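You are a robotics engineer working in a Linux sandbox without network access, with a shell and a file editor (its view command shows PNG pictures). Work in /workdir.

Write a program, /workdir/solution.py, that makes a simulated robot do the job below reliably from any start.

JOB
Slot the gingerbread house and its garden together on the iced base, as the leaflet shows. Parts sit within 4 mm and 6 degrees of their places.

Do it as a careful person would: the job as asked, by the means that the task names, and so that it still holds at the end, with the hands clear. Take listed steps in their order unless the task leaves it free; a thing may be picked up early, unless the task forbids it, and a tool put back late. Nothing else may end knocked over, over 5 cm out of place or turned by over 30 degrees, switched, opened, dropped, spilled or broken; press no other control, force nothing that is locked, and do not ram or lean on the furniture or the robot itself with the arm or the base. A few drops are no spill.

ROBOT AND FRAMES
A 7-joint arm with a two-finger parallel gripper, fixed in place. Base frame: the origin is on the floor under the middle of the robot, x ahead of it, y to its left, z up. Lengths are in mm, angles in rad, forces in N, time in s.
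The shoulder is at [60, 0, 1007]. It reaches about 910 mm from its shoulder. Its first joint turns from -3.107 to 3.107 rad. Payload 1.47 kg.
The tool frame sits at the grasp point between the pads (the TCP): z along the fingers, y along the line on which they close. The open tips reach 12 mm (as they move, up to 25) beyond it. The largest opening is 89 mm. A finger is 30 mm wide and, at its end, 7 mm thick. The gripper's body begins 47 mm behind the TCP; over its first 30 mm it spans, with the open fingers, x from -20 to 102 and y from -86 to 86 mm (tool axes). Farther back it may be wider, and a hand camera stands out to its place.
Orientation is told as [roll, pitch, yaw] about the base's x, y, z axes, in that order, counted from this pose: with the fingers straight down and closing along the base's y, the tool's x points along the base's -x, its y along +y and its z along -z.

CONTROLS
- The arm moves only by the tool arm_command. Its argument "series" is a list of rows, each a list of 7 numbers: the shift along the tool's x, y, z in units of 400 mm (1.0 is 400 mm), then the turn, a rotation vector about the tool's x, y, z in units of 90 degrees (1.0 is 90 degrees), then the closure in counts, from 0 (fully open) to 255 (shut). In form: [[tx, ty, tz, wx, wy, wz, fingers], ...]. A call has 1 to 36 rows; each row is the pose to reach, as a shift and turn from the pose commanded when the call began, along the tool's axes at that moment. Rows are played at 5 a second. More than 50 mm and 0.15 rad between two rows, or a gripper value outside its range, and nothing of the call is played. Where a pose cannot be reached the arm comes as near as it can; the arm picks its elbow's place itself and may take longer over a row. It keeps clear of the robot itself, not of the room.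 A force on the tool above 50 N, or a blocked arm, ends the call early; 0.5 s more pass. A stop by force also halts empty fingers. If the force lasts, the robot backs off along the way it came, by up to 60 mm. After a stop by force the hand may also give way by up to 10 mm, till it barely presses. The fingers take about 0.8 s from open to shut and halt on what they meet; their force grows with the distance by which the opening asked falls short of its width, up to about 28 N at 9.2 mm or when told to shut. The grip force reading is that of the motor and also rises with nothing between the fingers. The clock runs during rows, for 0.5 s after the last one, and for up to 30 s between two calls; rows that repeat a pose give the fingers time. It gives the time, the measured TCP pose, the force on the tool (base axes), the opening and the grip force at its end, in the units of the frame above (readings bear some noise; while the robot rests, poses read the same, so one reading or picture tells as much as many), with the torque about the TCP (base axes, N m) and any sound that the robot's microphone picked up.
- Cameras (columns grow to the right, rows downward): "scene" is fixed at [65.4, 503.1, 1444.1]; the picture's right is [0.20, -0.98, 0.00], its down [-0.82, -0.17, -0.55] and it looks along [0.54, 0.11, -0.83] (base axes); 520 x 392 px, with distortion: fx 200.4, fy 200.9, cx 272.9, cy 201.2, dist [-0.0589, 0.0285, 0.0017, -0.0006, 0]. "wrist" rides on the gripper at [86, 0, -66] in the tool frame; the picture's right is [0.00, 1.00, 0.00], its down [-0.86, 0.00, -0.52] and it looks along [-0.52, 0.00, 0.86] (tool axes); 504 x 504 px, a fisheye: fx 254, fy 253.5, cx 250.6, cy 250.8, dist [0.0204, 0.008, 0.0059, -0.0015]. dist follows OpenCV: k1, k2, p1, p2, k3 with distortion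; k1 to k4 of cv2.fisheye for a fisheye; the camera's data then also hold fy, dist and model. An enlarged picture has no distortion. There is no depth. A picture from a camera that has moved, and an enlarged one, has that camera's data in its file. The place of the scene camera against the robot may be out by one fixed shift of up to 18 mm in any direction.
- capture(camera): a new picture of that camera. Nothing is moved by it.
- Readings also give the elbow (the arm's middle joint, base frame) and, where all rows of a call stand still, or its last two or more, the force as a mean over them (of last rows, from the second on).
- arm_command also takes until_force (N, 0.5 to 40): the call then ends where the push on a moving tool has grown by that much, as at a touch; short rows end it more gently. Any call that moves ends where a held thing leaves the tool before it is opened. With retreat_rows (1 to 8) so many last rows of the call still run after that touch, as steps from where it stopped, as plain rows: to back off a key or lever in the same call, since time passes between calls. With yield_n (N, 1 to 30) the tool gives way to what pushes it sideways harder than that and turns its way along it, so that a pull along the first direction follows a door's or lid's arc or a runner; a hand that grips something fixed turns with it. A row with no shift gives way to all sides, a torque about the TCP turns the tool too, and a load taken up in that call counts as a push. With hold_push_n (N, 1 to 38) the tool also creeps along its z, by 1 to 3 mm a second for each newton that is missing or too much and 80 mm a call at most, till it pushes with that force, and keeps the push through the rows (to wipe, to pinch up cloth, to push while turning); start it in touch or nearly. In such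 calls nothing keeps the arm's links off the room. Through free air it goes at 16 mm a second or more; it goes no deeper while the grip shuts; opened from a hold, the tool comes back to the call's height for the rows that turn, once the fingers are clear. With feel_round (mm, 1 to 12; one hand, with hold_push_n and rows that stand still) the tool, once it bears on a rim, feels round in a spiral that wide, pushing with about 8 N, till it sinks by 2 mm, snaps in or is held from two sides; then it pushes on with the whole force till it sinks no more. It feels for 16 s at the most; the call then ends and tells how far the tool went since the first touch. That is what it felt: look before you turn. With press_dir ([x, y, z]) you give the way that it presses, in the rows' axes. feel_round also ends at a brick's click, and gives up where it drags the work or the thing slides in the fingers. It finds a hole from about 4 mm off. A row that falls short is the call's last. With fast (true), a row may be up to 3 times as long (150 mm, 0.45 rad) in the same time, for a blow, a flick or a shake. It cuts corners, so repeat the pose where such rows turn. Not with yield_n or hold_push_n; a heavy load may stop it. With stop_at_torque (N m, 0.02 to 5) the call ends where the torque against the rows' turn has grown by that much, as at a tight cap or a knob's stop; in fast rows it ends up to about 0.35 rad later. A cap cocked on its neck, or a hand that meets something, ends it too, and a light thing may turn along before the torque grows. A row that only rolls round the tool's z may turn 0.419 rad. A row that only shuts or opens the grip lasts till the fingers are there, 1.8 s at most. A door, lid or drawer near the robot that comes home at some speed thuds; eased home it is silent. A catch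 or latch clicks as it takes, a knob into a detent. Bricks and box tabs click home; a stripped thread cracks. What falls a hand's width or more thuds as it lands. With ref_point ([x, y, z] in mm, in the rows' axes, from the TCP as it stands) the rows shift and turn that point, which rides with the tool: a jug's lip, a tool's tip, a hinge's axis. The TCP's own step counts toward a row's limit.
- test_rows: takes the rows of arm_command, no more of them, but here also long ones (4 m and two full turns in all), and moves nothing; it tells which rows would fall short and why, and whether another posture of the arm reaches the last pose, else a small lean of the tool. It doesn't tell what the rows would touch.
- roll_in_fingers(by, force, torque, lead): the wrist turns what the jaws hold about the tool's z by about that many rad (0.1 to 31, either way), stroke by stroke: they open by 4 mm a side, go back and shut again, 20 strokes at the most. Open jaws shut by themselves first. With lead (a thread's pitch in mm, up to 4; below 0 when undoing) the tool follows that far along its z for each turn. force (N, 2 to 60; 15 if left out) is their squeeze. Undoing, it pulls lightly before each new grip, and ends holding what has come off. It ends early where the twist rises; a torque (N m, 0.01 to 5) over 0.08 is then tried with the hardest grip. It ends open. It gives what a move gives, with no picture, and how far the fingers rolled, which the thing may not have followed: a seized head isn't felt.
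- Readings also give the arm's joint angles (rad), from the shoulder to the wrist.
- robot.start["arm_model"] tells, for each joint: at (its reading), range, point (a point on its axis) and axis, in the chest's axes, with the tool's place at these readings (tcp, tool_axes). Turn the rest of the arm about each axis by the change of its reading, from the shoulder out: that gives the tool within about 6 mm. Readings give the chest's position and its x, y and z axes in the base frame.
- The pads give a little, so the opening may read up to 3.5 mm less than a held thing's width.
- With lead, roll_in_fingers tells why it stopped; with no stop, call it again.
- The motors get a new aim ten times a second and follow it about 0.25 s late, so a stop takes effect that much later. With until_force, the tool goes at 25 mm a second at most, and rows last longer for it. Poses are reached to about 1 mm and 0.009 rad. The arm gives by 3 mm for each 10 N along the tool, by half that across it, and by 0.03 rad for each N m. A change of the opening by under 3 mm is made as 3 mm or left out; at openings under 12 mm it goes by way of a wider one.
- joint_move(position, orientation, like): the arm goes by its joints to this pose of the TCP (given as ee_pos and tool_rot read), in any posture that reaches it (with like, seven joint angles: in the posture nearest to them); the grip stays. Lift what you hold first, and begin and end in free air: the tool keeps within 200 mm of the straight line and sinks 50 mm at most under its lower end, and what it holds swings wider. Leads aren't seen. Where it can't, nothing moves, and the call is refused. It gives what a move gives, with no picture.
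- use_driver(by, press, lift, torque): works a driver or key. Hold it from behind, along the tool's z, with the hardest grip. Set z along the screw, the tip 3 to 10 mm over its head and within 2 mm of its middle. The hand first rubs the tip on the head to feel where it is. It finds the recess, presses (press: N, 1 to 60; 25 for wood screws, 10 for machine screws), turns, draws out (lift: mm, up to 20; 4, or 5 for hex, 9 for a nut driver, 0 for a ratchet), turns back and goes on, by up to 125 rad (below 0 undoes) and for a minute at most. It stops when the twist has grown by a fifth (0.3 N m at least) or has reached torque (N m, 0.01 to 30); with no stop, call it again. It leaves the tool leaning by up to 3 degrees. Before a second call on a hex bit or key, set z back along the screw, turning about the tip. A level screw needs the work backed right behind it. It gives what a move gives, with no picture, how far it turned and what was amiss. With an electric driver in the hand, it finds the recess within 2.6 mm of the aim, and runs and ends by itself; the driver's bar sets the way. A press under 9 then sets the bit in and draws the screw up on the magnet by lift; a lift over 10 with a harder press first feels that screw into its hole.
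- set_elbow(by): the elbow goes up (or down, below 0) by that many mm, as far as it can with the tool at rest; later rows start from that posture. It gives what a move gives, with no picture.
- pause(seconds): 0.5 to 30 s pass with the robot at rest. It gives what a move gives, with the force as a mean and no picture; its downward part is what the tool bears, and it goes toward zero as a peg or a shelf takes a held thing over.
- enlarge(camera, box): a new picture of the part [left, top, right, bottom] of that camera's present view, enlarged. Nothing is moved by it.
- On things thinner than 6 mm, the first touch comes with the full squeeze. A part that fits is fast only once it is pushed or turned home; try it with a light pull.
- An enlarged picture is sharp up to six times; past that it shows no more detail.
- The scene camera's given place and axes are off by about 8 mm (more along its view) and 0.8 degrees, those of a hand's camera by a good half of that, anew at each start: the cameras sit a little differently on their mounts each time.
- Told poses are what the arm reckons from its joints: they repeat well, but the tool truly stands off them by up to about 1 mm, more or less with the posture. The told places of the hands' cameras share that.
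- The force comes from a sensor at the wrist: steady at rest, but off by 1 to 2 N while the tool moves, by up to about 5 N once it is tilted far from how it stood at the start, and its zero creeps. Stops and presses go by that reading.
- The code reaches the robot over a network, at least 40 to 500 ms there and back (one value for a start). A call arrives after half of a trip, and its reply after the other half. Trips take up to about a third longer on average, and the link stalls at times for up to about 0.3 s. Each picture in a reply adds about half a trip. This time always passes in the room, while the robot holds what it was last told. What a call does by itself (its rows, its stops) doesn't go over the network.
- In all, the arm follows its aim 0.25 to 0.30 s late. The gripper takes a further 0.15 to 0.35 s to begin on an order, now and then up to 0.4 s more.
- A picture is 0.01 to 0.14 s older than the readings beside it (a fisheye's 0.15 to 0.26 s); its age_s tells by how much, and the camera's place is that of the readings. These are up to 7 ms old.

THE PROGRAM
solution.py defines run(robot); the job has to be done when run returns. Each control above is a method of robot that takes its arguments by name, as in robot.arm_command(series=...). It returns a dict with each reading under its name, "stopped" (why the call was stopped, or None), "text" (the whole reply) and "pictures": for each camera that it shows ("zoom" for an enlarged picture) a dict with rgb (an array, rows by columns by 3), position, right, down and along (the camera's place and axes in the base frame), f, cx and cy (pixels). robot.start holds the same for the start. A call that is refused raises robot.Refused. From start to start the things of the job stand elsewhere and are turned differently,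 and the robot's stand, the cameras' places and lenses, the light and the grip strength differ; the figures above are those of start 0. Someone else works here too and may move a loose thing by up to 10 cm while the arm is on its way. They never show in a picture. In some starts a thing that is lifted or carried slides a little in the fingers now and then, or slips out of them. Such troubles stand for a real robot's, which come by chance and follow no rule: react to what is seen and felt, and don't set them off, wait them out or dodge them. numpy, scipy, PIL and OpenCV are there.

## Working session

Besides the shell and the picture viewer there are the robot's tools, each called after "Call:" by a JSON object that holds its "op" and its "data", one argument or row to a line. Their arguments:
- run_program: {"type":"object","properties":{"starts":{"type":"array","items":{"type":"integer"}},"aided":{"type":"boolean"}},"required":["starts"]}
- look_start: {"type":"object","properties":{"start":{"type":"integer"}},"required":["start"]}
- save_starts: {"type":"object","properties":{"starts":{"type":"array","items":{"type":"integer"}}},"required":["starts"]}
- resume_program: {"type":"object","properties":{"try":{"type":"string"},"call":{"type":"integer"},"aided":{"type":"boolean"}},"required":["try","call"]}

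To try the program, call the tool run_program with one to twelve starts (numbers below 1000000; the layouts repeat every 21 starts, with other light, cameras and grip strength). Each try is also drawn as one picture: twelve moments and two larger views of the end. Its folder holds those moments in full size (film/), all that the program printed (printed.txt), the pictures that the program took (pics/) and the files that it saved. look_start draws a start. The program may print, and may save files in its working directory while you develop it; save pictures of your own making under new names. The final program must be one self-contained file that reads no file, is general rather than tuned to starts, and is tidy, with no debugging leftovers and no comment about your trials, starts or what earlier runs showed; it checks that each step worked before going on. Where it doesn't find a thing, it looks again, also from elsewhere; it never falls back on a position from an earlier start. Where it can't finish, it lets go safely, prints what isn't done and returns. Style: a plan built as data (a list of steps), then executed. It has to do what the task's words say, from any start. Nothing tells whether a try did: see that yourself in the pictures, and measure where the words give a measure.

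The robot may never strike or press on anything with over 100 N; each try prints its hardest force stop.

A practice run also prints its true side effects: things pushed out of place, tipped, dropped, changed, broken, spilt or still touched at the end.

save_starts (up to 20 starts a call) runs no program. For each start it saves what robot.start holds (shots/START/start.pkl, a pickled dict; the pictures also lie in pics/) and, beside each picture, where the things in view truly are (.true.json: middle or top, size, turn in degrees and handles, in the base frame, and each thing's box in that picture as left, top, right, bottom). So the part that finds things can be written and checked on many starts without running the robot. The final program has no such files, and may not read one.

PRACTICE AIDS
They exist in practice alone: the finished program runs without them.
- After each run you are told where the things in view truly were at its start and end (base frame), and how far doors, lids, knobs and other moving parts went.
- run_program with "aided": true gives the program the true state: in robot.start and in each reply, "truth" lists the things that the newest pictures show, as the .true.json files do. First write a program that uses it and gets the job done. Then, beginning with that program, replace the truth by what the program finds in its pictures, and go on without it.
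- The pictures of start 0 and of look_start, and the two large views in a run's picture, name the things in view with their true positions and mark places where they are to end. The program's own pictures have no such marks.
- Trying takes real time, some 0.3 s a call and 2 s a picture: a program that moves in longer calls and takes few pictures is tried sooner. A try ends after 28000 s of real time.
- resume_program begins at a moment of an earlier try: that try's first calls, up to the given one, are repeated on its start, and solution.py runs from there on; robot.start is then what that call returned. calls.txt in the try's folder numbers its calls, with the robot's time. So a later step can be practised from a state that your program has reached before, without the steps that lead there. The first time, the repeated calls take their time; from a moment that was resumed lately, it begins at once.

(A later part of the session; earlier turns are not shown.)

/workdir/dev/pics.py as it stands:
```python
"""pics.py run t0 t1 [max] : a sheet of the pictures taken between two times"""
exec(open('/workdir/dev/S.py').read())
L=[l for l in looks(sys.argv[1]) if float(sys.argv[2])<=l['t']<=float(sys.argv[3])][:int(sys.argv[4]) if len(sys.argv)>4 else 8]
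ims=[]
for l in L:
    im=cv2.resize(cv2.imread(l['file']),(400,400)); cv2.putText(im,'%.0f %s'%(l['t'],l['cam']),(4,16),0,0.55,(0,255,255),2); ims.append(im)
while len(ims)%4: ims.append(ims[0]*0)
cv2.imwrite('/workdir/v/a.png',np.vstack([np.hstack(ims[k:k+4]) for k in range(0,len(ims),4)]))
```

Call:
{"op": "run_program", "data": {
  "starts": [134,138,139,140,141,142,143,144,145,146,150]
}}

```text
start 134: the program ran to its end; ended at 1485 s after 716 calls; force stops 0; side effects: none; picture: runs/050_start134/film.png
truly, at the start (base frame, mm): iced house base middle [530.0, 199.0, 750.0], turned -53.0 degrees; gingerbread side wall middle [385.0, 606.0, 780.0], turned -57.0 degrees; gingerbread gable middle [435.0, 639.0, 803.0], turned -57.0 degrees; dark tree half middle [316.0, 602.0, 782.0], turned -57.0 degrees; light tree half middle [389.0, 490.0, 787.0], turned -57.0 degrees; gingerbread fence middle [284.0, 541.0, 767.0], turned -57.0 degrees; gingerbread roof panel middle [752.0, 79.0, 772.0], turned -45.0 degrees; candy cane middle [657.0, 15.0, 782.0], turned -45.0 degrees; gingerbread side wall middle [457.0, 495.0, 780.0], turned -57.0 degrees; gingerbread gable middle [507.0, 528.0, 803.0], turned -57.0 degrees; dark tree half middle [352.0, 547.0, 782.0], turned -57.0 degrees; light tree half middle [425.0, 434.0, 787.0], turned -57.0 degrees; gingerbread fence middle [356.0, 430.0, 767.0], turned -57.0 degrees; gingerbread roof panel middle [843.0, -11.0, 772.0], turned -45.0 degrees; candy cane middle [699.0, -27.0, 782.0], turned -45.0 degrees; chocolate door middle [274.0, 455.0, 773.0], turned -57.0 degrees
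truly, at the end (base frame, mm): iced house base middle [530.0, 199.0, 750.0], turned -53.0 degrees; gingerbread side wall middle [590.0, 188.0, 783.0], turned 37.0 degrees; gingerbread gable middle [530.0, 200.0, 806.0], turned -53.0 degrees; dark tree half middle [565.0, 96.0, 785.0], turned 128.0 degrees; light tree half middle [441.0, 260.0, 790.0], turned 38.0 degrees; gingerbread fence middle [503.0, 81.0, 770.0], turned -52.0 degrees; gingerbread roof panel middle [536.0, 259.0, 840.0], turned -53.0 degrees; candy cane middle [456.0, 199.0, 784.0], turned 129.0 degrees; gingerbread side wall middle [535.0, 259.0, 783.0], turned -142.0 degrees; gingerbread gable middle [594.0, 248.0, 806.0], turned 127.0 degrees; dark tree half middle [440.0, 260.0, 785.0], turned -52.0 degrees; light tree half middle [565.0, 97.0, 790.0], turned 38.0 degrees; gingerbread fence middle [409.0, 204.0, 770.0], turned -53.0 degrees; gingerbread roof panel middle [588.0, 189.0, 840.0], turned -53.0 degrees; candy cane middle [511.0, 128.0, 784.0], turned -52.0 degrees; chocolate door middle [521.0, 192.0, 776.0], turned -53.0 degrees
The house and its garden are built.

start 138: the program ran to its end; ended at 1278 s after 674 calls; force stops 0; side effects: none; picture: runs/050_start138/film.png
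truly, at the start (base frame, mm): iced house base middle [411.0, 411.0, 750.0], turned -51.0 degrees; gingerbread side wall middle [164.0, 746.0, 780.0], turned -33.0 degrees; gingerbread gable middle [197.0, 796.0, 803.0], turned -33.0 degrees; dark tree half middle [103.0, 714.0, 782.0], turned -33.0 degrees; light tree half middle [216.0, 641.0, 787.0], turned -33.0 degrees; gingerbread fence middle [100.0, 645.0, 767.0], turned -33.0 degrees; gingerbread roof panel middle [640.0, 280.0, 772.0], turned -47.0 degrees; candy cane middle [542.0, 219.0, 782.0], turned -47.0 degrees; gingerbread side wall middle [275.0, 674.0, 780.0], turned -33.0 degrees; gingerbread gable middle [308.0, 725.0, 803.0], turned -33.0 degrees; dark tree half middle [159.0, 678.0, 782.0], turned -33.0 degrees; light tree half middle [272.0, 606.0, 787.0], turned -33.0 degrees; gingerbread fence middle [211.0, 573.0, 767.0], turned -33.0 degrees; gingerbread roof panel middle [727.0, 186.0, 772.0], turned -47.0 degrees; candy cane middle [583.0, 176.0, 782.0], turned -47.0 degrees; chocolate door middle [125.0, 563.0, 773.0], turned -33.0 degrees
truly, at the end (base frame, mm): iced house base middle [411.0, 411.0, 750.0], turned -51.0 degrees; gingerbread side wall middle [470.0, 401.0, 783.0], turned -142.0 degrees; gingerbread gable middle [411.0, 411.0, 806.0], turned -51.0 degrees; dark tree half middle [448.0, 310.0, 785.0], turned -51.0 degrees; light tree half middle [320.0, 469.0, 790.0], turned 39.0 degrees; gingerbread fence middle [387.0, 291.0, 770.0], turned 129.0 degrees; gingerbread roof panel middle [415.0, 470.0, 840.0], turned 129.0 degrees; candy cane middle [337.0, 409.0, 784.0], turned 128.0 degrees; gingerbread side wall middle [414.0, 471.0, 783.0], turned -141.0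 degrees; gingerbread gable middle [474.0, 461.0, 806.0], turned -51.0 degrees; dark tree half middle [320.0, 469.0, 785.0], turned -51.0 degrees; light tree half middle [448.0, 310.0, 790.0], turned 39.0 degrees; gingerbread fence middle [289.0, 413.0, 770.0], turned 128.0 degrees; gingerbread roof panel middle [470.0, 402.0, 840.0], turned -51.0 degrees; candy cane middle [395.0, 340.0, 784.0], turned -51.0 degrees; chocolate door middle [402.0, 404.0, 776.0], turned 129.0 degrees
The house and its garden are built.

start 139: the program ran to its end; ended at 1540 s after 749 calls; force stops 0; side effects: none; picture: runs/050_start139/film.png
truly, at the start (base frame, mm): iced house base middle [450.0, 322.0, 750.0], turned -49.0 degrees; gingerbread side wall middle [245.0, 676.0, 780.0], turned -39.0 degrees; gingerbread gable middle [283.0, 723.0, 803.0], turned -39.0 degrees; dark tree half middle [181.0, 651.0, 782.0], turned -39.0 degrees; light tree half middle [285.0, 567.0, 787.0], turned -39.0 degrees; gingerbread fence middle [169.0, 583.0, 767.0], turned -39.0 degrees; gingerbread roof panel middle [675.0, 171.0, 772.0], turned -46.0 degrees; candy cane middle [579.0, 108.0, 782.0], turned -46.0 degrees; gingerbread side wall middle [347.0, 593.0, 780.0], turned -39.0 degrees; gingerbread gable middle [385.0, 640.0, 803.0], turned -39.0 degrees; dark tree half middle [232.0, 610.0, 782.0], turned -39.0 degrees; light tree half middle [336.0, 525.0, 787.0], turned -39.0 degrees; gingerbread fence middle [272.0, 500.0, 767.0], turned -39.0 degrees; gingerbread roof panel middle [765.0, 79.0, 772.0], turned -46.0 degrees; candy cane middle [621.0, 65.0, 782.0], turned -46.0 degrees; chocolate door middle [186.0, 499.0, 773.0], turned -39.0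 degrees
truly, at the end (base frame, mm): iced house base middle [450.0, 322.0, 750.0], turned -49.0 degrees; gingerbread side wall middle [510.0, 314.0, 783.0], turned 41.0 degrees; gingerbread gable middle [450.0, 322.0, 806.0], turned 131.0 degrees; dark tree half middle [491.0, 222.0, 785.0], turned 131.0 degrees; light tree half middle [357.0, 376.0, 790.0], turned 41.0 degrees; gingerbread fence middle [431.0, 202.0, 770.0], turned -49.0 degrees; gingerbread roof panel middle [451.0, 381.0, 840.0], turned 131.0 degrees; candy cane middle [376.0, 317.0, 784.0], turned 131.0 degrees; gingerbread side wall middle [450.0, 382.0, 783.0], turned -139.0 degrees; gingerbread gable middle [510.0, 374.0, 806.0], turned -49.0 degrees; dark tree half middle [357.0, 376.0, 785.0], turned -49.0 degrees; light tree half middle [491.0, 222.0, 790.0], turned 41.0 degrees; gingerbread fence middle [328.0, 319.0, 770.0], turned 131.0 degrees; gingerbread roof panel middle [509.0, 316.0, 840.0], turned 131.0 degrees; candy cane middle [436.0, 250.0, 784.0], turned -49.0 degrees; chocolate door middle [441.0, 315.0, 776.0], turned -49.0 degrees
The house and its garden are built.

start 140: the program ran to its end; ended at 154 s after 64 calls; force stops 0; side effects: none; picture: runs/050_start140/film.png
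truly, at the start (base frame, mm): iced house base middle [430.0, 83.0, 750.0], turned -97.0 degrees; gingerbread side wall middle [465.0, 490.0, 780.0], turned -79.0 degrees; gingerbread gable middle [524.0, 502.0, 803.0], turned -79.0 degrees; dark tree half middle [400.0, 513.0, 782.0], turned -79.0 degrees; light tree half middle [424.0, 381.0, 787.0], turned -79.0 degrees; gingerbread fence middle [347.0, 468.0, 767.0], turned -79.0 degrees; gingerbread roof panel middle [483.0, -172.0, 772.0], turned -90.0 degrees; candy cane middle [370.0, -150.0, 782.0], turned -90.0 degrees; gingerbread side wall middle [489.0, 361.0, 780.0], turned -79.0 degrees; gingerbread gable middle [548.0, 372.0, 803.0], turned -79.0 degrees; dark tree half middle [412.0, 448.0, 782.0], turned -79.0 degrees; light tree half middle [437.0, 316.0, 787.0], turned -79.0 degrees; gingerbread fence middle [371.0, 338.0, 767.0], turned -79.0 degrees; gingerbread roof panel middle [482.0, -300.0, 772.0], turned -90.0 degrees; candy cane middle [370.0, -210.0, 782.0], turned -90.0 degrees; chocolate door middle [305.0, 393.0, 773.0], turned -79.0 degrees
truly, at the end (base frame, mm): iced house base middle [430.0, 83.0, 750.0], turned -97.0 degrees; gingerbread side wall middle [465.0, 490.0, 780.0], turned -79.0 degrees; gingerbread gable middle [524.0, 502.0, 803.0], turned -79.0 degrees; dark tree half middle [400.0, 513.0, 782.0], turned -79.0 degrees; light tree half middle [424.0, 381.0, 787.0], turned -79.0 degrees; gingerbread fence middle [347.0, 468.0, 767.0], turned -79.0 degrees; gingerbread roof panel middle [483.0, -172.0, 772.0], turned -90.0 degrees; candy cane middle [370.0, -150.0, 782.0], turned -90.0 degrees; gingerbread side wall middle [489.0, 361.0, 780.0], turned -79.0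 degrees; gingerbread gable middle [548.0, 372.0, 803.0], turned -79.0 degrees; dark tree half middle [412.0, 448.0, 782.0], turned -79.0 degrees; light tree half middle [437.0, 316.0, 787.0], turned -79.0 degrees; gingerbread fence middle [371.0, 338.0, 767.0], turned -79.0 degrees; gingerbread roof panel middle [482.0, -300.0, 772.0], turned -90.0 degrees; candy cane middle [370.0, -210.0, 782.0], turned -90.0 degrees; chocolate door middle [305.0, 393.0, 773.0], turned -79.0 degrees
Stopped: the base isn't to be seen.
Not in place: left side wall, right side wall, door, back gable, front gable, snowman, left roof panel, right roof panel, chimney, left dark tree half, right dark tree half, left light tree half, right light tree half, left candy cane, right candy cane, left fence, right fence.

start 141: the program ran to its end; ended at 1614 s after 829 calls; force stops 0; side effects: none; picture: runs/050_start141/film.png
truly, at the start (base frame, mm): iced house base middle [494.0, 374.0, 750.0], turned -46.0 degrees; gingerbread side wall middle [307.0, 728.0, 780.0], turned -62.0 degrees; gingerbread gable middle [361.0, 756.0, 803.0], turned -62.0 degrees; dark tree half middle [239.0, 730.0, 782.0], turned -62.0 degrees; light tree half middle [301.0, 612.0, 787.0], turned -62.0 degrees; gingerbread fence middle [201.0, 672.0, 767.0], turned -62.0 degrees; gingerbread roof panel middle [679.0, 227.0, 772.0], turned -43.0 degrees; candy cane middle [586.0, 159.0, 782.0], turned -43.0 degrees; gingerbread side wall middle [369.0, 611.0, 780.0], turned -62.0 degrees; gingerbread gable middle [422.0, 639.0, 803.0], turned -62.0 degrees; dark tree half middle [269.0, 672.0, 782.0], turned -62.0 degrees; light tree half middle [332.0, 553.0, 787.0], turned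 -62.0 degrees; gingerbread fence middle [263.0, 556.0, 767.0], turned -62.0 degrees; gingerbread roof panel middle [773.0, 140.0, 772.0], turned -43.0 degrees; candy cane middle [630.0, 119.0, 782.0], turned -43.0 degrees; chocolate door middle [183.0, 588.0, 773.0], turned -62.0 degrees
truly, at the end (base frame, mm): iced house base middle [494.0, 373.0, 750.0], turned -46.0 degrees; gingerbread side wall middle [554.0, 370.0, 783.0], turned -136.0 degrees; gingerbread gable middle [494.0, 374.0, 806.0], turned -46.0 degrees; dark tree half middle [541.0, 276.0, 785.0], turned -46.0 degrees; light tree half middle [398.0, 422.0, 790.0], turned 45.0 degrees; gingerbread fence middle [481.0, 253.0, 770.0], turned -45.0 degrees; gingerbread roof panel middle [493.0, 433.0, 840.0], turned -46.0 degrees; candy cane middle [420.0, 364.0, 784.0], turned 135.0 degrees; gingerbread side wall middle [491.0, 434.0, 783.0], turned -136.0 degrees; gingerbread gable middle [551.0, 429.0, 806.0], turned 134.0 degrees; dark tree half middle [398.0, 422.0, 785.0], turned -45.0 degrees; light tree half middle [540.0, 276.0, 790.0], turned 45.0 degrees; gingerbread fence middle [373.0, 363.0, 770.0], turned 135.0 degrees; gingerbread roof panel middle [553.0, 370.0, 840.0], turned -46.0 degrees; candy cane middle [483.0, 300.0, 784.0], turned -46.0 degrees; chocolate door middle [486.0, 365.0, 776.0], turned -45.0 degrees
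The house and its garden are built.

start 142: the program ran to its end; ended at 1895 s after 857 calls; force stops 0; side effects: none; picture: runs/050_start142/film.png
truly, at the start (base frame, mm): iced house base middle [395.0, 398.0, 750.0], turned -132.0 degrees; gingerbread side wall middle [204.0, 715.0, 780.0], turned -60.0 degrees; gingerbread gable middle [256.0, 745.0, 803.0], turned -60.0 degrees; dark tree half middle [135.0, 714.0, 782.0], turned -60.0 degrees; light tree half middle [203.0, 598.0, 787.0], turned -60.0 degrees; gingerbread fence middle [101.0, 654.0, 767.0], turned -60.0 degrees; gingerbread roof panel middle [626.0, 291.0, 772.0], turned -49.0 degrees; candy cane middle [526.0, 233.0, 782.0], turned -49.0 degrees; gingerbread side wall middle [271.0, 601.0, 780.0], turned -60.0 degrees; gingerbread gable middle [323.0, 631.0, 803.0], turned -60.0 degrees; dark tree half middle [168.0, 657.0, 782.0], turned -60.0 degrees; light tree half middle [236.0, 541.0, 787.0], turned -60.0 degrees; gingerbread fence middle [167.0, 540.0, 767.0], turned -60.0 degrees; gingerbread roof panel middle [710.0, 194.0, 772.0], turned -49.0 degrees; candy cane middle [566.0, 188.0, 782.0], turned -49.0 degrees; chocolate door middle [86.0, 570.0, 773.0], turned -60.0 degrees
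truly, at the end (base frame, mm): iced house base middle [395.0, 398.0, 750.0], turned -132.0 degrees; gingerbread side wall middle [395.0, 338.0, 783.0], turned -42.0 degrees; gingerbread gable middle [395.0, 398.0, 806.0], turned 48.0 degrees; dark tree half middle [301.0, 345.0, 785.0], turned 48.0 degrees; light tree half middle [438.0, 498.0, 790.0], turned -42.0 degrees; gingerbread fence middle [273.0, 403.0, 770.0], turned -132.0 degrees; gingerbread roof panel middle [454.0, 404.0, 840.0], turned 48.0 degrees; candy cane middle [383.0, 470.0, 784.0], turned 48.0 degrees; gingerbread gable middle [455.0, 345.0, 806.0], turned -132.0 degrees; dark tree half middle [437.0, 497.0, 785.0], turned -132.0 degrees; light tree half middle [301.0, 346.0, 790.0], turned -42.0 degrees; gingerbread fence middle [377.0, 519.0, 770.0], turned -132.0 degrees; gingerbread roof panel middle [396.0, 338.0, 840.0], turned 48.0 degrees; candy cane middle [322.0, 403.0, 784.0], turned -132.0 degrees; chocolate door middle [386.0, 407.0, 776.0], turned -132.0 degrees; sugar snowman middle [522.0, 435.0, 781.0], turned -131.0 degrees
The house and its garden are built.

start 143: the program ran to its end; ended at 1795 s after 883 calls; force stops 0; side effects: none; picture: runs/050_start143/film.png
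truly, at the start (base frame, mm): iced house base middle [495.0, 311.0, 750.0], turned -47.0 degrees; gingerbread side wall middle [234.0, 647.0, 780.0], turned -35.0 degrees; gingerbread gable middle [268.0, 697.0, 803.0], turned -35.0 degrees; dark tree half middle [172.0, 618.0, 782.0], turned -35.0 degrees; light tree half middle [282.0, 541.0, 787.0], turned -35.0 degrees; gingerbread fence middle [166.0, 549.0, 767.0], turned -35.0 degrees; gingerbread roof panel middle [713.0, 118.0, 772.0], turned -48.0 degrees; candy cane middle [615.0, 58.0, 782.0], turned -48.0 degrees; gingerbread side wall middle [342.0, 572.0, 780.0], turned -35.0 degrees; gingerbread gable middle [377.0, 621.0, 803.0], turned -35.0 degrees; dark tree half middle [226.0, 580.0, 782.0], turned -35.0 degrees; light tree half middle [336.0, 503.0, 787.0], turned -35.0 degrees; gingerbread fence middle [274.0, 474.0, 767.0], turned -35.0 degrees; gingerbread roof panel middle [800.0, 23.0, 772.0], turned -48.0 degrees; candy cane middle [656.0, 14.0, 782.0], turned -48.0 degrees; chocolate door middle [188.0, 466.0, 773.0], turned -35.0 degrees
truly, at the end (base frame, mm): iced house base middle [495.0, 311.0, 750.0], turned -47.0 degrees; gingerbread side wall middle [555.0, 306.0, 783.0], turned -137.0 degrees; gingerbread gable middle [494.0, 312.0, 806.0], turned -47.0 degrees; dark tree half middle [538.0, 212.0, 785.0], turned 133.0 degrees; light tree half middle [400.0, 363.0, 790.0], turned 43.0 degrees; gingerbread fence middle [479.0, 191.0, 770.0], turned -47.0 degrees; gingerbread roof panel middle [495.0, 371.0, 840.0], turned -47.0 degrees; candy cane middle [423.0, 306.0, 784.0], turned 133.0 degrees; gingerbread side wall middle [493.0, 371.0, 783.0], turned -137.0 degrees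; gingerbread gable middle [553.0, 366.0, 806.0], turned -47.0 degrees; dark tree half middle [400.0, 363.0, 785.0], turned -46.0 degrees; light tree half middle [538.0, 213.0, 790.0], turned 43.0 degrees; gingerbread fence middle [373.0, 305.0, 770.0], turned -47.0 degrees; gingerbread roof panel middle [554.0, 308.0, 840.0], turned -47.0 degrees; candy cane middle [483.0, 238.0, 784.0], turned -47.0 degrees; chocolate door middle [487.0, 303.0, 776.0], turned -47.0 degrees
FAILED right side wall
Not in place: right side wall.

start 144: the program ran to its end; ended at 1354 s after 636 calls; force stops 0; side effects: none; picture: runs/050_start144/film.png
truly, at the start (base frame, mm): iced house base middle [537.0, 75.0, 750.0], turned -95.0 degrees; gingerbread side wall middle [647.0, 480.0, 780.0], turned -90.0 degrees; gingerbread gable middle [707.0, 480.0, 803.0], turned -90.0 degrees; dark tree half middle [587.0, 514.0, 782.0], turned -90.0 degrees; light tree half middle [587.0, 380.0, 787.0], turned -90.0 degrees; gingerbread fence middle [527.0, 479.0, 767.0], turned -90.0 degrees; gingerbread roof panel middle [577.0, -162.0, 772.0], turned -89.0 degrees; candy cane middle [464.0, -142.0, 782.0], turned -89.0 degrees; gingerbread side wall middle [648.0, 348.0, 780.0], turned -90.0 degrees; gingerbread gable middle [708.0, 348.0, 803.0], turned -90.0 degrees; dark tree half middle [587.0, 448.0, 782.0], turned -90.0 degrees; light tree half middle [588.0, 314.0, 787.0], turned -90.0 degrees; gingerbread fence middle [528.0, 347.0, 767.0], turned -90.0 degrees; gingerbread roof panel middle [579.0, -290.0, 772.0], turned -89.0 degrees; candy cane middle [465.0, -202.0, 782.0], turned -89.0 degrees; chocolate door middle [472.0, 413.0, 773.0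], turned -90.0 degrees
truly, at the end (base frame, mm): iced house base middle [537.0, 75.0, 750.0], turned -95.0 degrees; gingerbread side wall middle [573.0, 27.0, 783.0], turned -6.0 degrees; gingerbread gable middle [538.0, 75.0, 806.0], turned -95.0 degrees; dark tree half middle [493.0, -24.0, 785.0], turned -96.0 degrees; light tree half middle [512.0, 181.0, 790.0], turned -5.0 degrees; gingerbread fence middle [437.0, 6.0, 770.0], turned -95.0 degrees; gingerbread roof panel middle [581.0, 115.0, 840.0], turned 84.0 degrees; candy cane middle [483.0, 126.0, 784.0], turned 84.0 degrees; gingerbread side wall middle [582.0, 116.0, 783.0], turned -6.0 degrees; gingerbread gable middle [617.0, 68.0, 806.0], turned 85.0 degrees; dark tree half middle [512.0, 181.0, 785.0], turned -96.0 degrees; light tree half middle [493.0, -23.0, 790.0], turned -5.0 degrees; gingerbread fence middle [451.0, 161.0, 770.0], turned 85.0 degrees; gingerbread roof panel middle [573.0, 28.0, 840.0], turned -96.0 degrees; candy cane middle [476.0, 36.0, 784.0], turned -96.0 degrees; chocolate door middle [525.0, 76.0, 776.0], turned 85.0 degrees
The house and its garden are built.

start 145: the program ran to its end; ended at 1301 s after 651 calls; force stops 0; side effects: none; picture: runs/050_start145/film.png
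truly, at the start (base frame, mm): iced house base middle [390.0, 406.0, 750.0], turned -48.0 degrees; gingerbread side wall middle [128.0, 699.0, 780.0], turned -36.0 degrees; gingerbread gable middle [164.0, 747.0, 803.0], turned -36.0 degrees; dark tree half middle [65.0, 671.0, 782.0], turned -36.0 degrees; light tree half middle [173.0, 591.0, 787.0], turned -36.0 degrees; gingerbread fence middle [57.0, 602.0, 767.0], turned -36.0 degrees; gingerbread roof panel middle [584.0, 252.0, 772.0], turned -42.0 degrees; candy cane middle [492.0, 183.0, 782.0], turned -42.0 degrees; gingerbread side wall middle [234.0, 621.0, 780.0], turned -36.0 degrees; gingerbread gable middle [270.0, 669.0, 803.0], turned -36.0 degrees; dark tree half middle [118.0, 632.0, 782.0], turned -36.0 degrees; light tree half middle [226.0, 552.0, 787.0], turned -36.0 degrees; gingerbread fence middle [163.0, 524.0, 767.0], turned -36.0 degrees; gingerbread roof panel middle [679.0, 167.0, 772.0], turned -42.0 degrees; candy cane middle [537.0, 143.0, 782.0], turned -42.0 degrees; chocolate door middle [78.0, 519.0, 773.0], turned -36.0 degrees
truly, at the end (base frame, mm): iced house base middle [390.0, 406.0, 750.0], turned -48.0 degrees; gingerbread side wall middle [449.0, 400.0, 783.0], turned 42.0 degrees; gingerbread gable middle [390.0, 406.0, 806.0], turned 133.0 degrees; dark tree half middle [433.0, 307.0, 785.0], turned 132.0 degrees; light tree half middle [296.0, 458.0, 790.0], turned 42.0 degrees; gingerbread fence middle [372.0, 286.0, 770.0], turned -48.0 degrees; gingerbread roof panel middle [389.0, 465.0, 840.0], turned 133.0 degrees; candy cane middle [316.0, 400.0, 784.0], turned 133.0 degrees; gingerbread side wall middle [388.0, 467.0, 783.0], turned 43.0 degrees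; gingerbread gable middle [448.0, 461.0, 806.0], turned -47.0 degrees; dark tree half middle [295.0, 458.0, 785.0], turned -48.0 degrees; light tree half middle [432.0, 308.0, 790.0], turned 42.0 degrees; gingerbread fence middle [267.0, 401.0, 770.0], turned 132.0 degrees; gingerbread roof panel middle [449.0, 402.0, 840.0], turned -47.0 degrees; candy cane middle [377.0, 334.0, 784.0], turned -47.0 degrees; chocolate door middle [381.0, 399.0, 776.0], turned 132.0 degrees
The house and its garden are built.

start 146: the program ran to its end; ended at 1360 s after 700 calls; force stops 0; side effects: none; picture: runs/050_start146/film.png
truly, at the start (base frame, mm): iced house base middle [434.0, 448.0, 750.0], turned -44.0 degrees; gingerbread side wall middle [149.0, 752.0, 780.0], turned -31.0 degrees; gingerbread gable middle [180.0, 804.0, 803.0], turned -31.0 degrees; dark tree half middle [89.0, 718.0, 782.0], turned -31.0 degrees; light tree half middle [204.0, 650.0, 787.0], turned -31.0 degrees; gingerbread fence middle [88.0, 649.0, 767.0], turned -31.0 degrees; gingerbread roof panel middle [603.0, 281.0, 772.0], turned -40.0 degrees; candy cane middle [513.0, 209.0, 782.0], turned -40.0 degrees; gingerbread side wall middle [262.0, 685.0, 780.0], turned -31.0 degrees; gingerbread gable middle [293.0, 737.0, 803.0], turned -31.0 degrees; dark tree half middle [146.0, 685.0, 782.0], turned -31.0 degrees; light tree half middle [261.0, 616.0, 787.0], turned -31.0 degrees; gingerbread fence middle [201.0, 582.0, 767.0], turned -31.0 degrees; gingerbread roof panel middle [701.0, 199.0, 772.0], turned -40.0 degrees; candy cane middle [559.0, 171.0, 782.0], turned -40.0 degrees; chocolate door middle [116.0, 568.0, 773.0], turned -31.0 degrees
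truly, at the end (base frame, mm): iced house base middle [434.0, 448.0, 750.0], turned -44.0 degrees; gingerbread side wall middle [494.0, 446.0, 783.0], turned -134.0 degrees; gingerbread gable middle [433.0, 448.0, 806.0], turned -44.0 degrees; dark tree half middle [483.0, 352.0, 785.0], turned -44.0 degrees; light tree half middle [336.0, 494.0, 790.0], turned 46.0 degrees; gingerbread fence middle [425.0, 326.0, 770.0], turned -44.0 degrees; gingerbread roof panel middle [431.0, 508.0, 840.0], turned -44.0 degrees; candy cane middle [360.0, 437.0, 784.0], turned 137.0 degrees; gingerbread side wall middle [429.0, 508.0, 783.0], turned -134.0 degrees; gingerbread gable middle [489.0, 506.0, 806.0], turned 136.0 degrees; dark tree half middle [336.0, 494.0, 785.0], turned -44.0 degrees; light tree half middle [483.0, 352.0, 790.0], turned 46.0 degrees; gingerbread fence middle [312.0, 434.0, 770.0], turned 136.0 degrees; gingerbread roof panel middle [493.0, 447.0, 840.0], turned -44.0 degrees; candy cane middle [425.0, 375.0, 784.0], turned -43.0 degrees; chocolate door middle [425.0, 440.0, 776.0], turned 137.0 degrees
The house and its garden are built.

start 150: the program ran to its end; ended at 1551 s after 774 calls; force stops 0; side effects: none; picture: runs/050_start150/film.png
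truly, at the start (base frame, mm): iced house base middle [429.0, 365.0, 750.0], turned -51.0 degrees; gingerbread side wall middle [227.0, 728.0, 780.0], turned -42.0 degrees; gingerbread gable middle [267.0, 773.0, 803.0], turned -42.0 degrees; dark tree half middle [162.0, 706.0, 782.0], turned -42.0 degrees; light tree half middle [261.0, 617.0, 787.0], turned -42.0 degrees; gingerbread fence middle [147.0, 639.0, 767.0], turned -42.0 degrees; gingerbread roof panel middle [668.0, 253.0, 772.0], turned -43.0 degrees; candy cane middle [575.0, 185.0, 782.0], turned -43.0 degrees; gingerbread side wall middle [325.0, 640.0, 780.0], turned -42.0 degrees; gingerbread gable middle [365.0, 684.0, 803.0], turned -42.0 degrees; dark tree half middle [211.0, 662.0, 782.0], turned -42.0 degrees; light tree half middle [310.0, 573.0, 787.0], turned -42.0 degrees; gingerbread fence middle [245.0, 551.0, 767.0], turned -42.0 degrees; gingerbread roof panel middle [762.0, 166.0, 772.0], turned -43.0 degrees; candy cane middle [619.0, 144.0, 782.0], turned -43.0 degrees; chocolate door middle [159.0, 554.0, 773.0], turned -42.0 degrees
truly, at the end (base frame, mm): iced house base middle [429.0, 365.0, 750.0], turned -51.0 degrees; gingerbread side wall middle [488.0, 355.0, 783.0], turned 39.0 degrees; gingerbread gable middle [429.0, 365.0, 806.0], turned 129.0 degrees; dark tree half middle [466.0, 264.0, 785.0], turned 129.0 degrees; light tree half middle [338.0, 423.0, 790.0], turned 39.0 degrees; gingerbread fence middle [405.0, 246.0, 770.0], turned -51.0 degrees; gingerbread roof panel middle [432.0, 424.0, 840.0], turned 129.0 degrees; candy cane middle [355.0, 363.0, 784.0], turned 128.0 degrees; gingerbread side wall middle [432.0, 425.0, 783.0], turned -141.0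 degrees; gingerbread gable middle [491.0, 415.0, 806.0], turned 129.0 degrees; dark tree half middle [337.0, 423.0, 785.0], turned -51.0 degrees; light tree half middle [466.0, 264.0, 790.0], turned 39.0 degrees; gingerbread fence middle [307.0, 367.0, 770.0], turned 129.0 degrees; gingerbread roof panel middle [488.0, 357.0, 840.0], turned -51.0 degrees; candy cane middle [412.0, 293.0, 784.0], turned -49.0 degrees; chocolate door middle [420.0, 358.0, 776.0], turned 129.0 degrees
The house and its garden are built.
```

```bash
cd /workdir; grep PEAK runs/050*/dev.log; grep -v route runs/050_start140/dev.log | cut -c1-150 | head -50; python3 dev/pics.py 050_start140 0 60 12
```

```text
runs/050_start134/dev.log:1484.4 PEAK MB 336
runs/050_start138/dev.log:1278.2 PEAK MB 252
runs/050_start139/dev.log:1540.2 PEAK MB 350
runs/050_start140/dev.log: 153.6 PEAK MB 230
runs/050_start141/dev.log:1613.5 PEAK MB 252
runs/050_start142/dev.log:1894.4 PEAK MB 358
runs/050_start143/dev.log:1795.3 PEAK MB 371
runs/050_start144/dev.log:1353.6 PEAK MB 252
runs/050_start145/dev.log:1301.0 PEAK MB 260
runs/050_start146/dev.log:1360.3 PEAK MB 252
runs/050_start150/dev.log:1551.3 PEAK MB 339
   1.9   vote 1 75 0.88 [430.  56.] -96
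   1.9   vote 1 75 1.04 [422.  84.] -96
  12.5   jump True [ 0.9  -0.61  0.02  2.33  0.02  0.98 -0.01]
  14.5   jump True [ 0.22 -0.6   0.    2.33  0.01  0.98 -0.01]
  17.1   jump True [-0.45 -0.6  -0.01  2.33 -0.01  0.98  0.01]
  17.1   vote 4 75 0.88 [438.  84.] -96
  17.1   vote 4 33 0.64 [542. 444.] -78
  17.1   vote 4 44 0.94 [ 498. -240.] -90
  17.1   vote 4 48 0.80 [ 658. -220.] -87
  27.5   fit001 0.4s base 1406/0.91
  27.5         base [ 4.79  3.32  1.15  0.2  -0.08 -0.62] 
  51.9   fit002 1.1s base 1856/0.39
  51.9         base [ -0.67   2.07 -20.9   -0.2    0.14   1.48] 
  51.9         Camera [ -1.74 -12.89  16.54  -0.14   0.62  -1.35] 
  61.4   jump True [ 0.89 -0.6   0.02  2.33  0.02  0.98 -0.01]
  64.2   jump True [-0.47 -0.61 -0.01  2.33  0.    0.98  0.  ]
  64.2   vote 3 75 0.64 [450.  84.] -96
  68.3   fit003 0.3s base 1396/0.91
  68.3         base [ 5.99 -6.16  1.34  0.13  0.16  0.83] 
  92.7   fit004 1.2s base 1833/0.39
  92.7         base [-0.34  1.32 -8.58 -0.18 -0.2  -1.69] 
  92.7         Camera [ 0.7  -8.11  5.69 -0.51 -0.78  1.49] 
 102.0   jump True [ 0.55 -0.6   0.02  2.33  0.01  0.98 -0.01]
 104.8   jump True [-0.13 -0.61 -0.    2.33  0.    0.98  0.  ]
 107.9   jump True [-1.19 -0.6   0.01  2.33  0.01  0.98 -0.01]
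 107.9   vote 4 75 0.55 [450.  92.] -96
 115.3   fit005 0.4s base 535/0.35
 115.3         base [ 2.95 -7.38  0.95 -0.33  0.32 -0.86] 
 117.2   elbow [-0.73 -0.47  0.91  2.27  0.39  1.2   0.97] [-0.4  -0.34  0.64  2.28  0.21  1.15  1.11] 1.9s
 129.6   jump True [ 1.25 -0.61  0.02  2.33  0.02  0.98 -0.01]
 133.9   jump True [-0.81 -0.6  -0.02  2.33 -0.01  0.98  0.01]
 136.4   jump True [-1.83 -0.61 -0.03  2.33 -0.04  0.98  0.03]
 136.4   vote 4 75 0.59 [ 826. -392.] 36
 146.2   fit006 0.2s base 0/0.00
 146.2         base [0. 0. 1. 0. 0. 0.] 
 146.2 TROUBLE the base isn't to be seen
 153.6 PEAK MB 230
```

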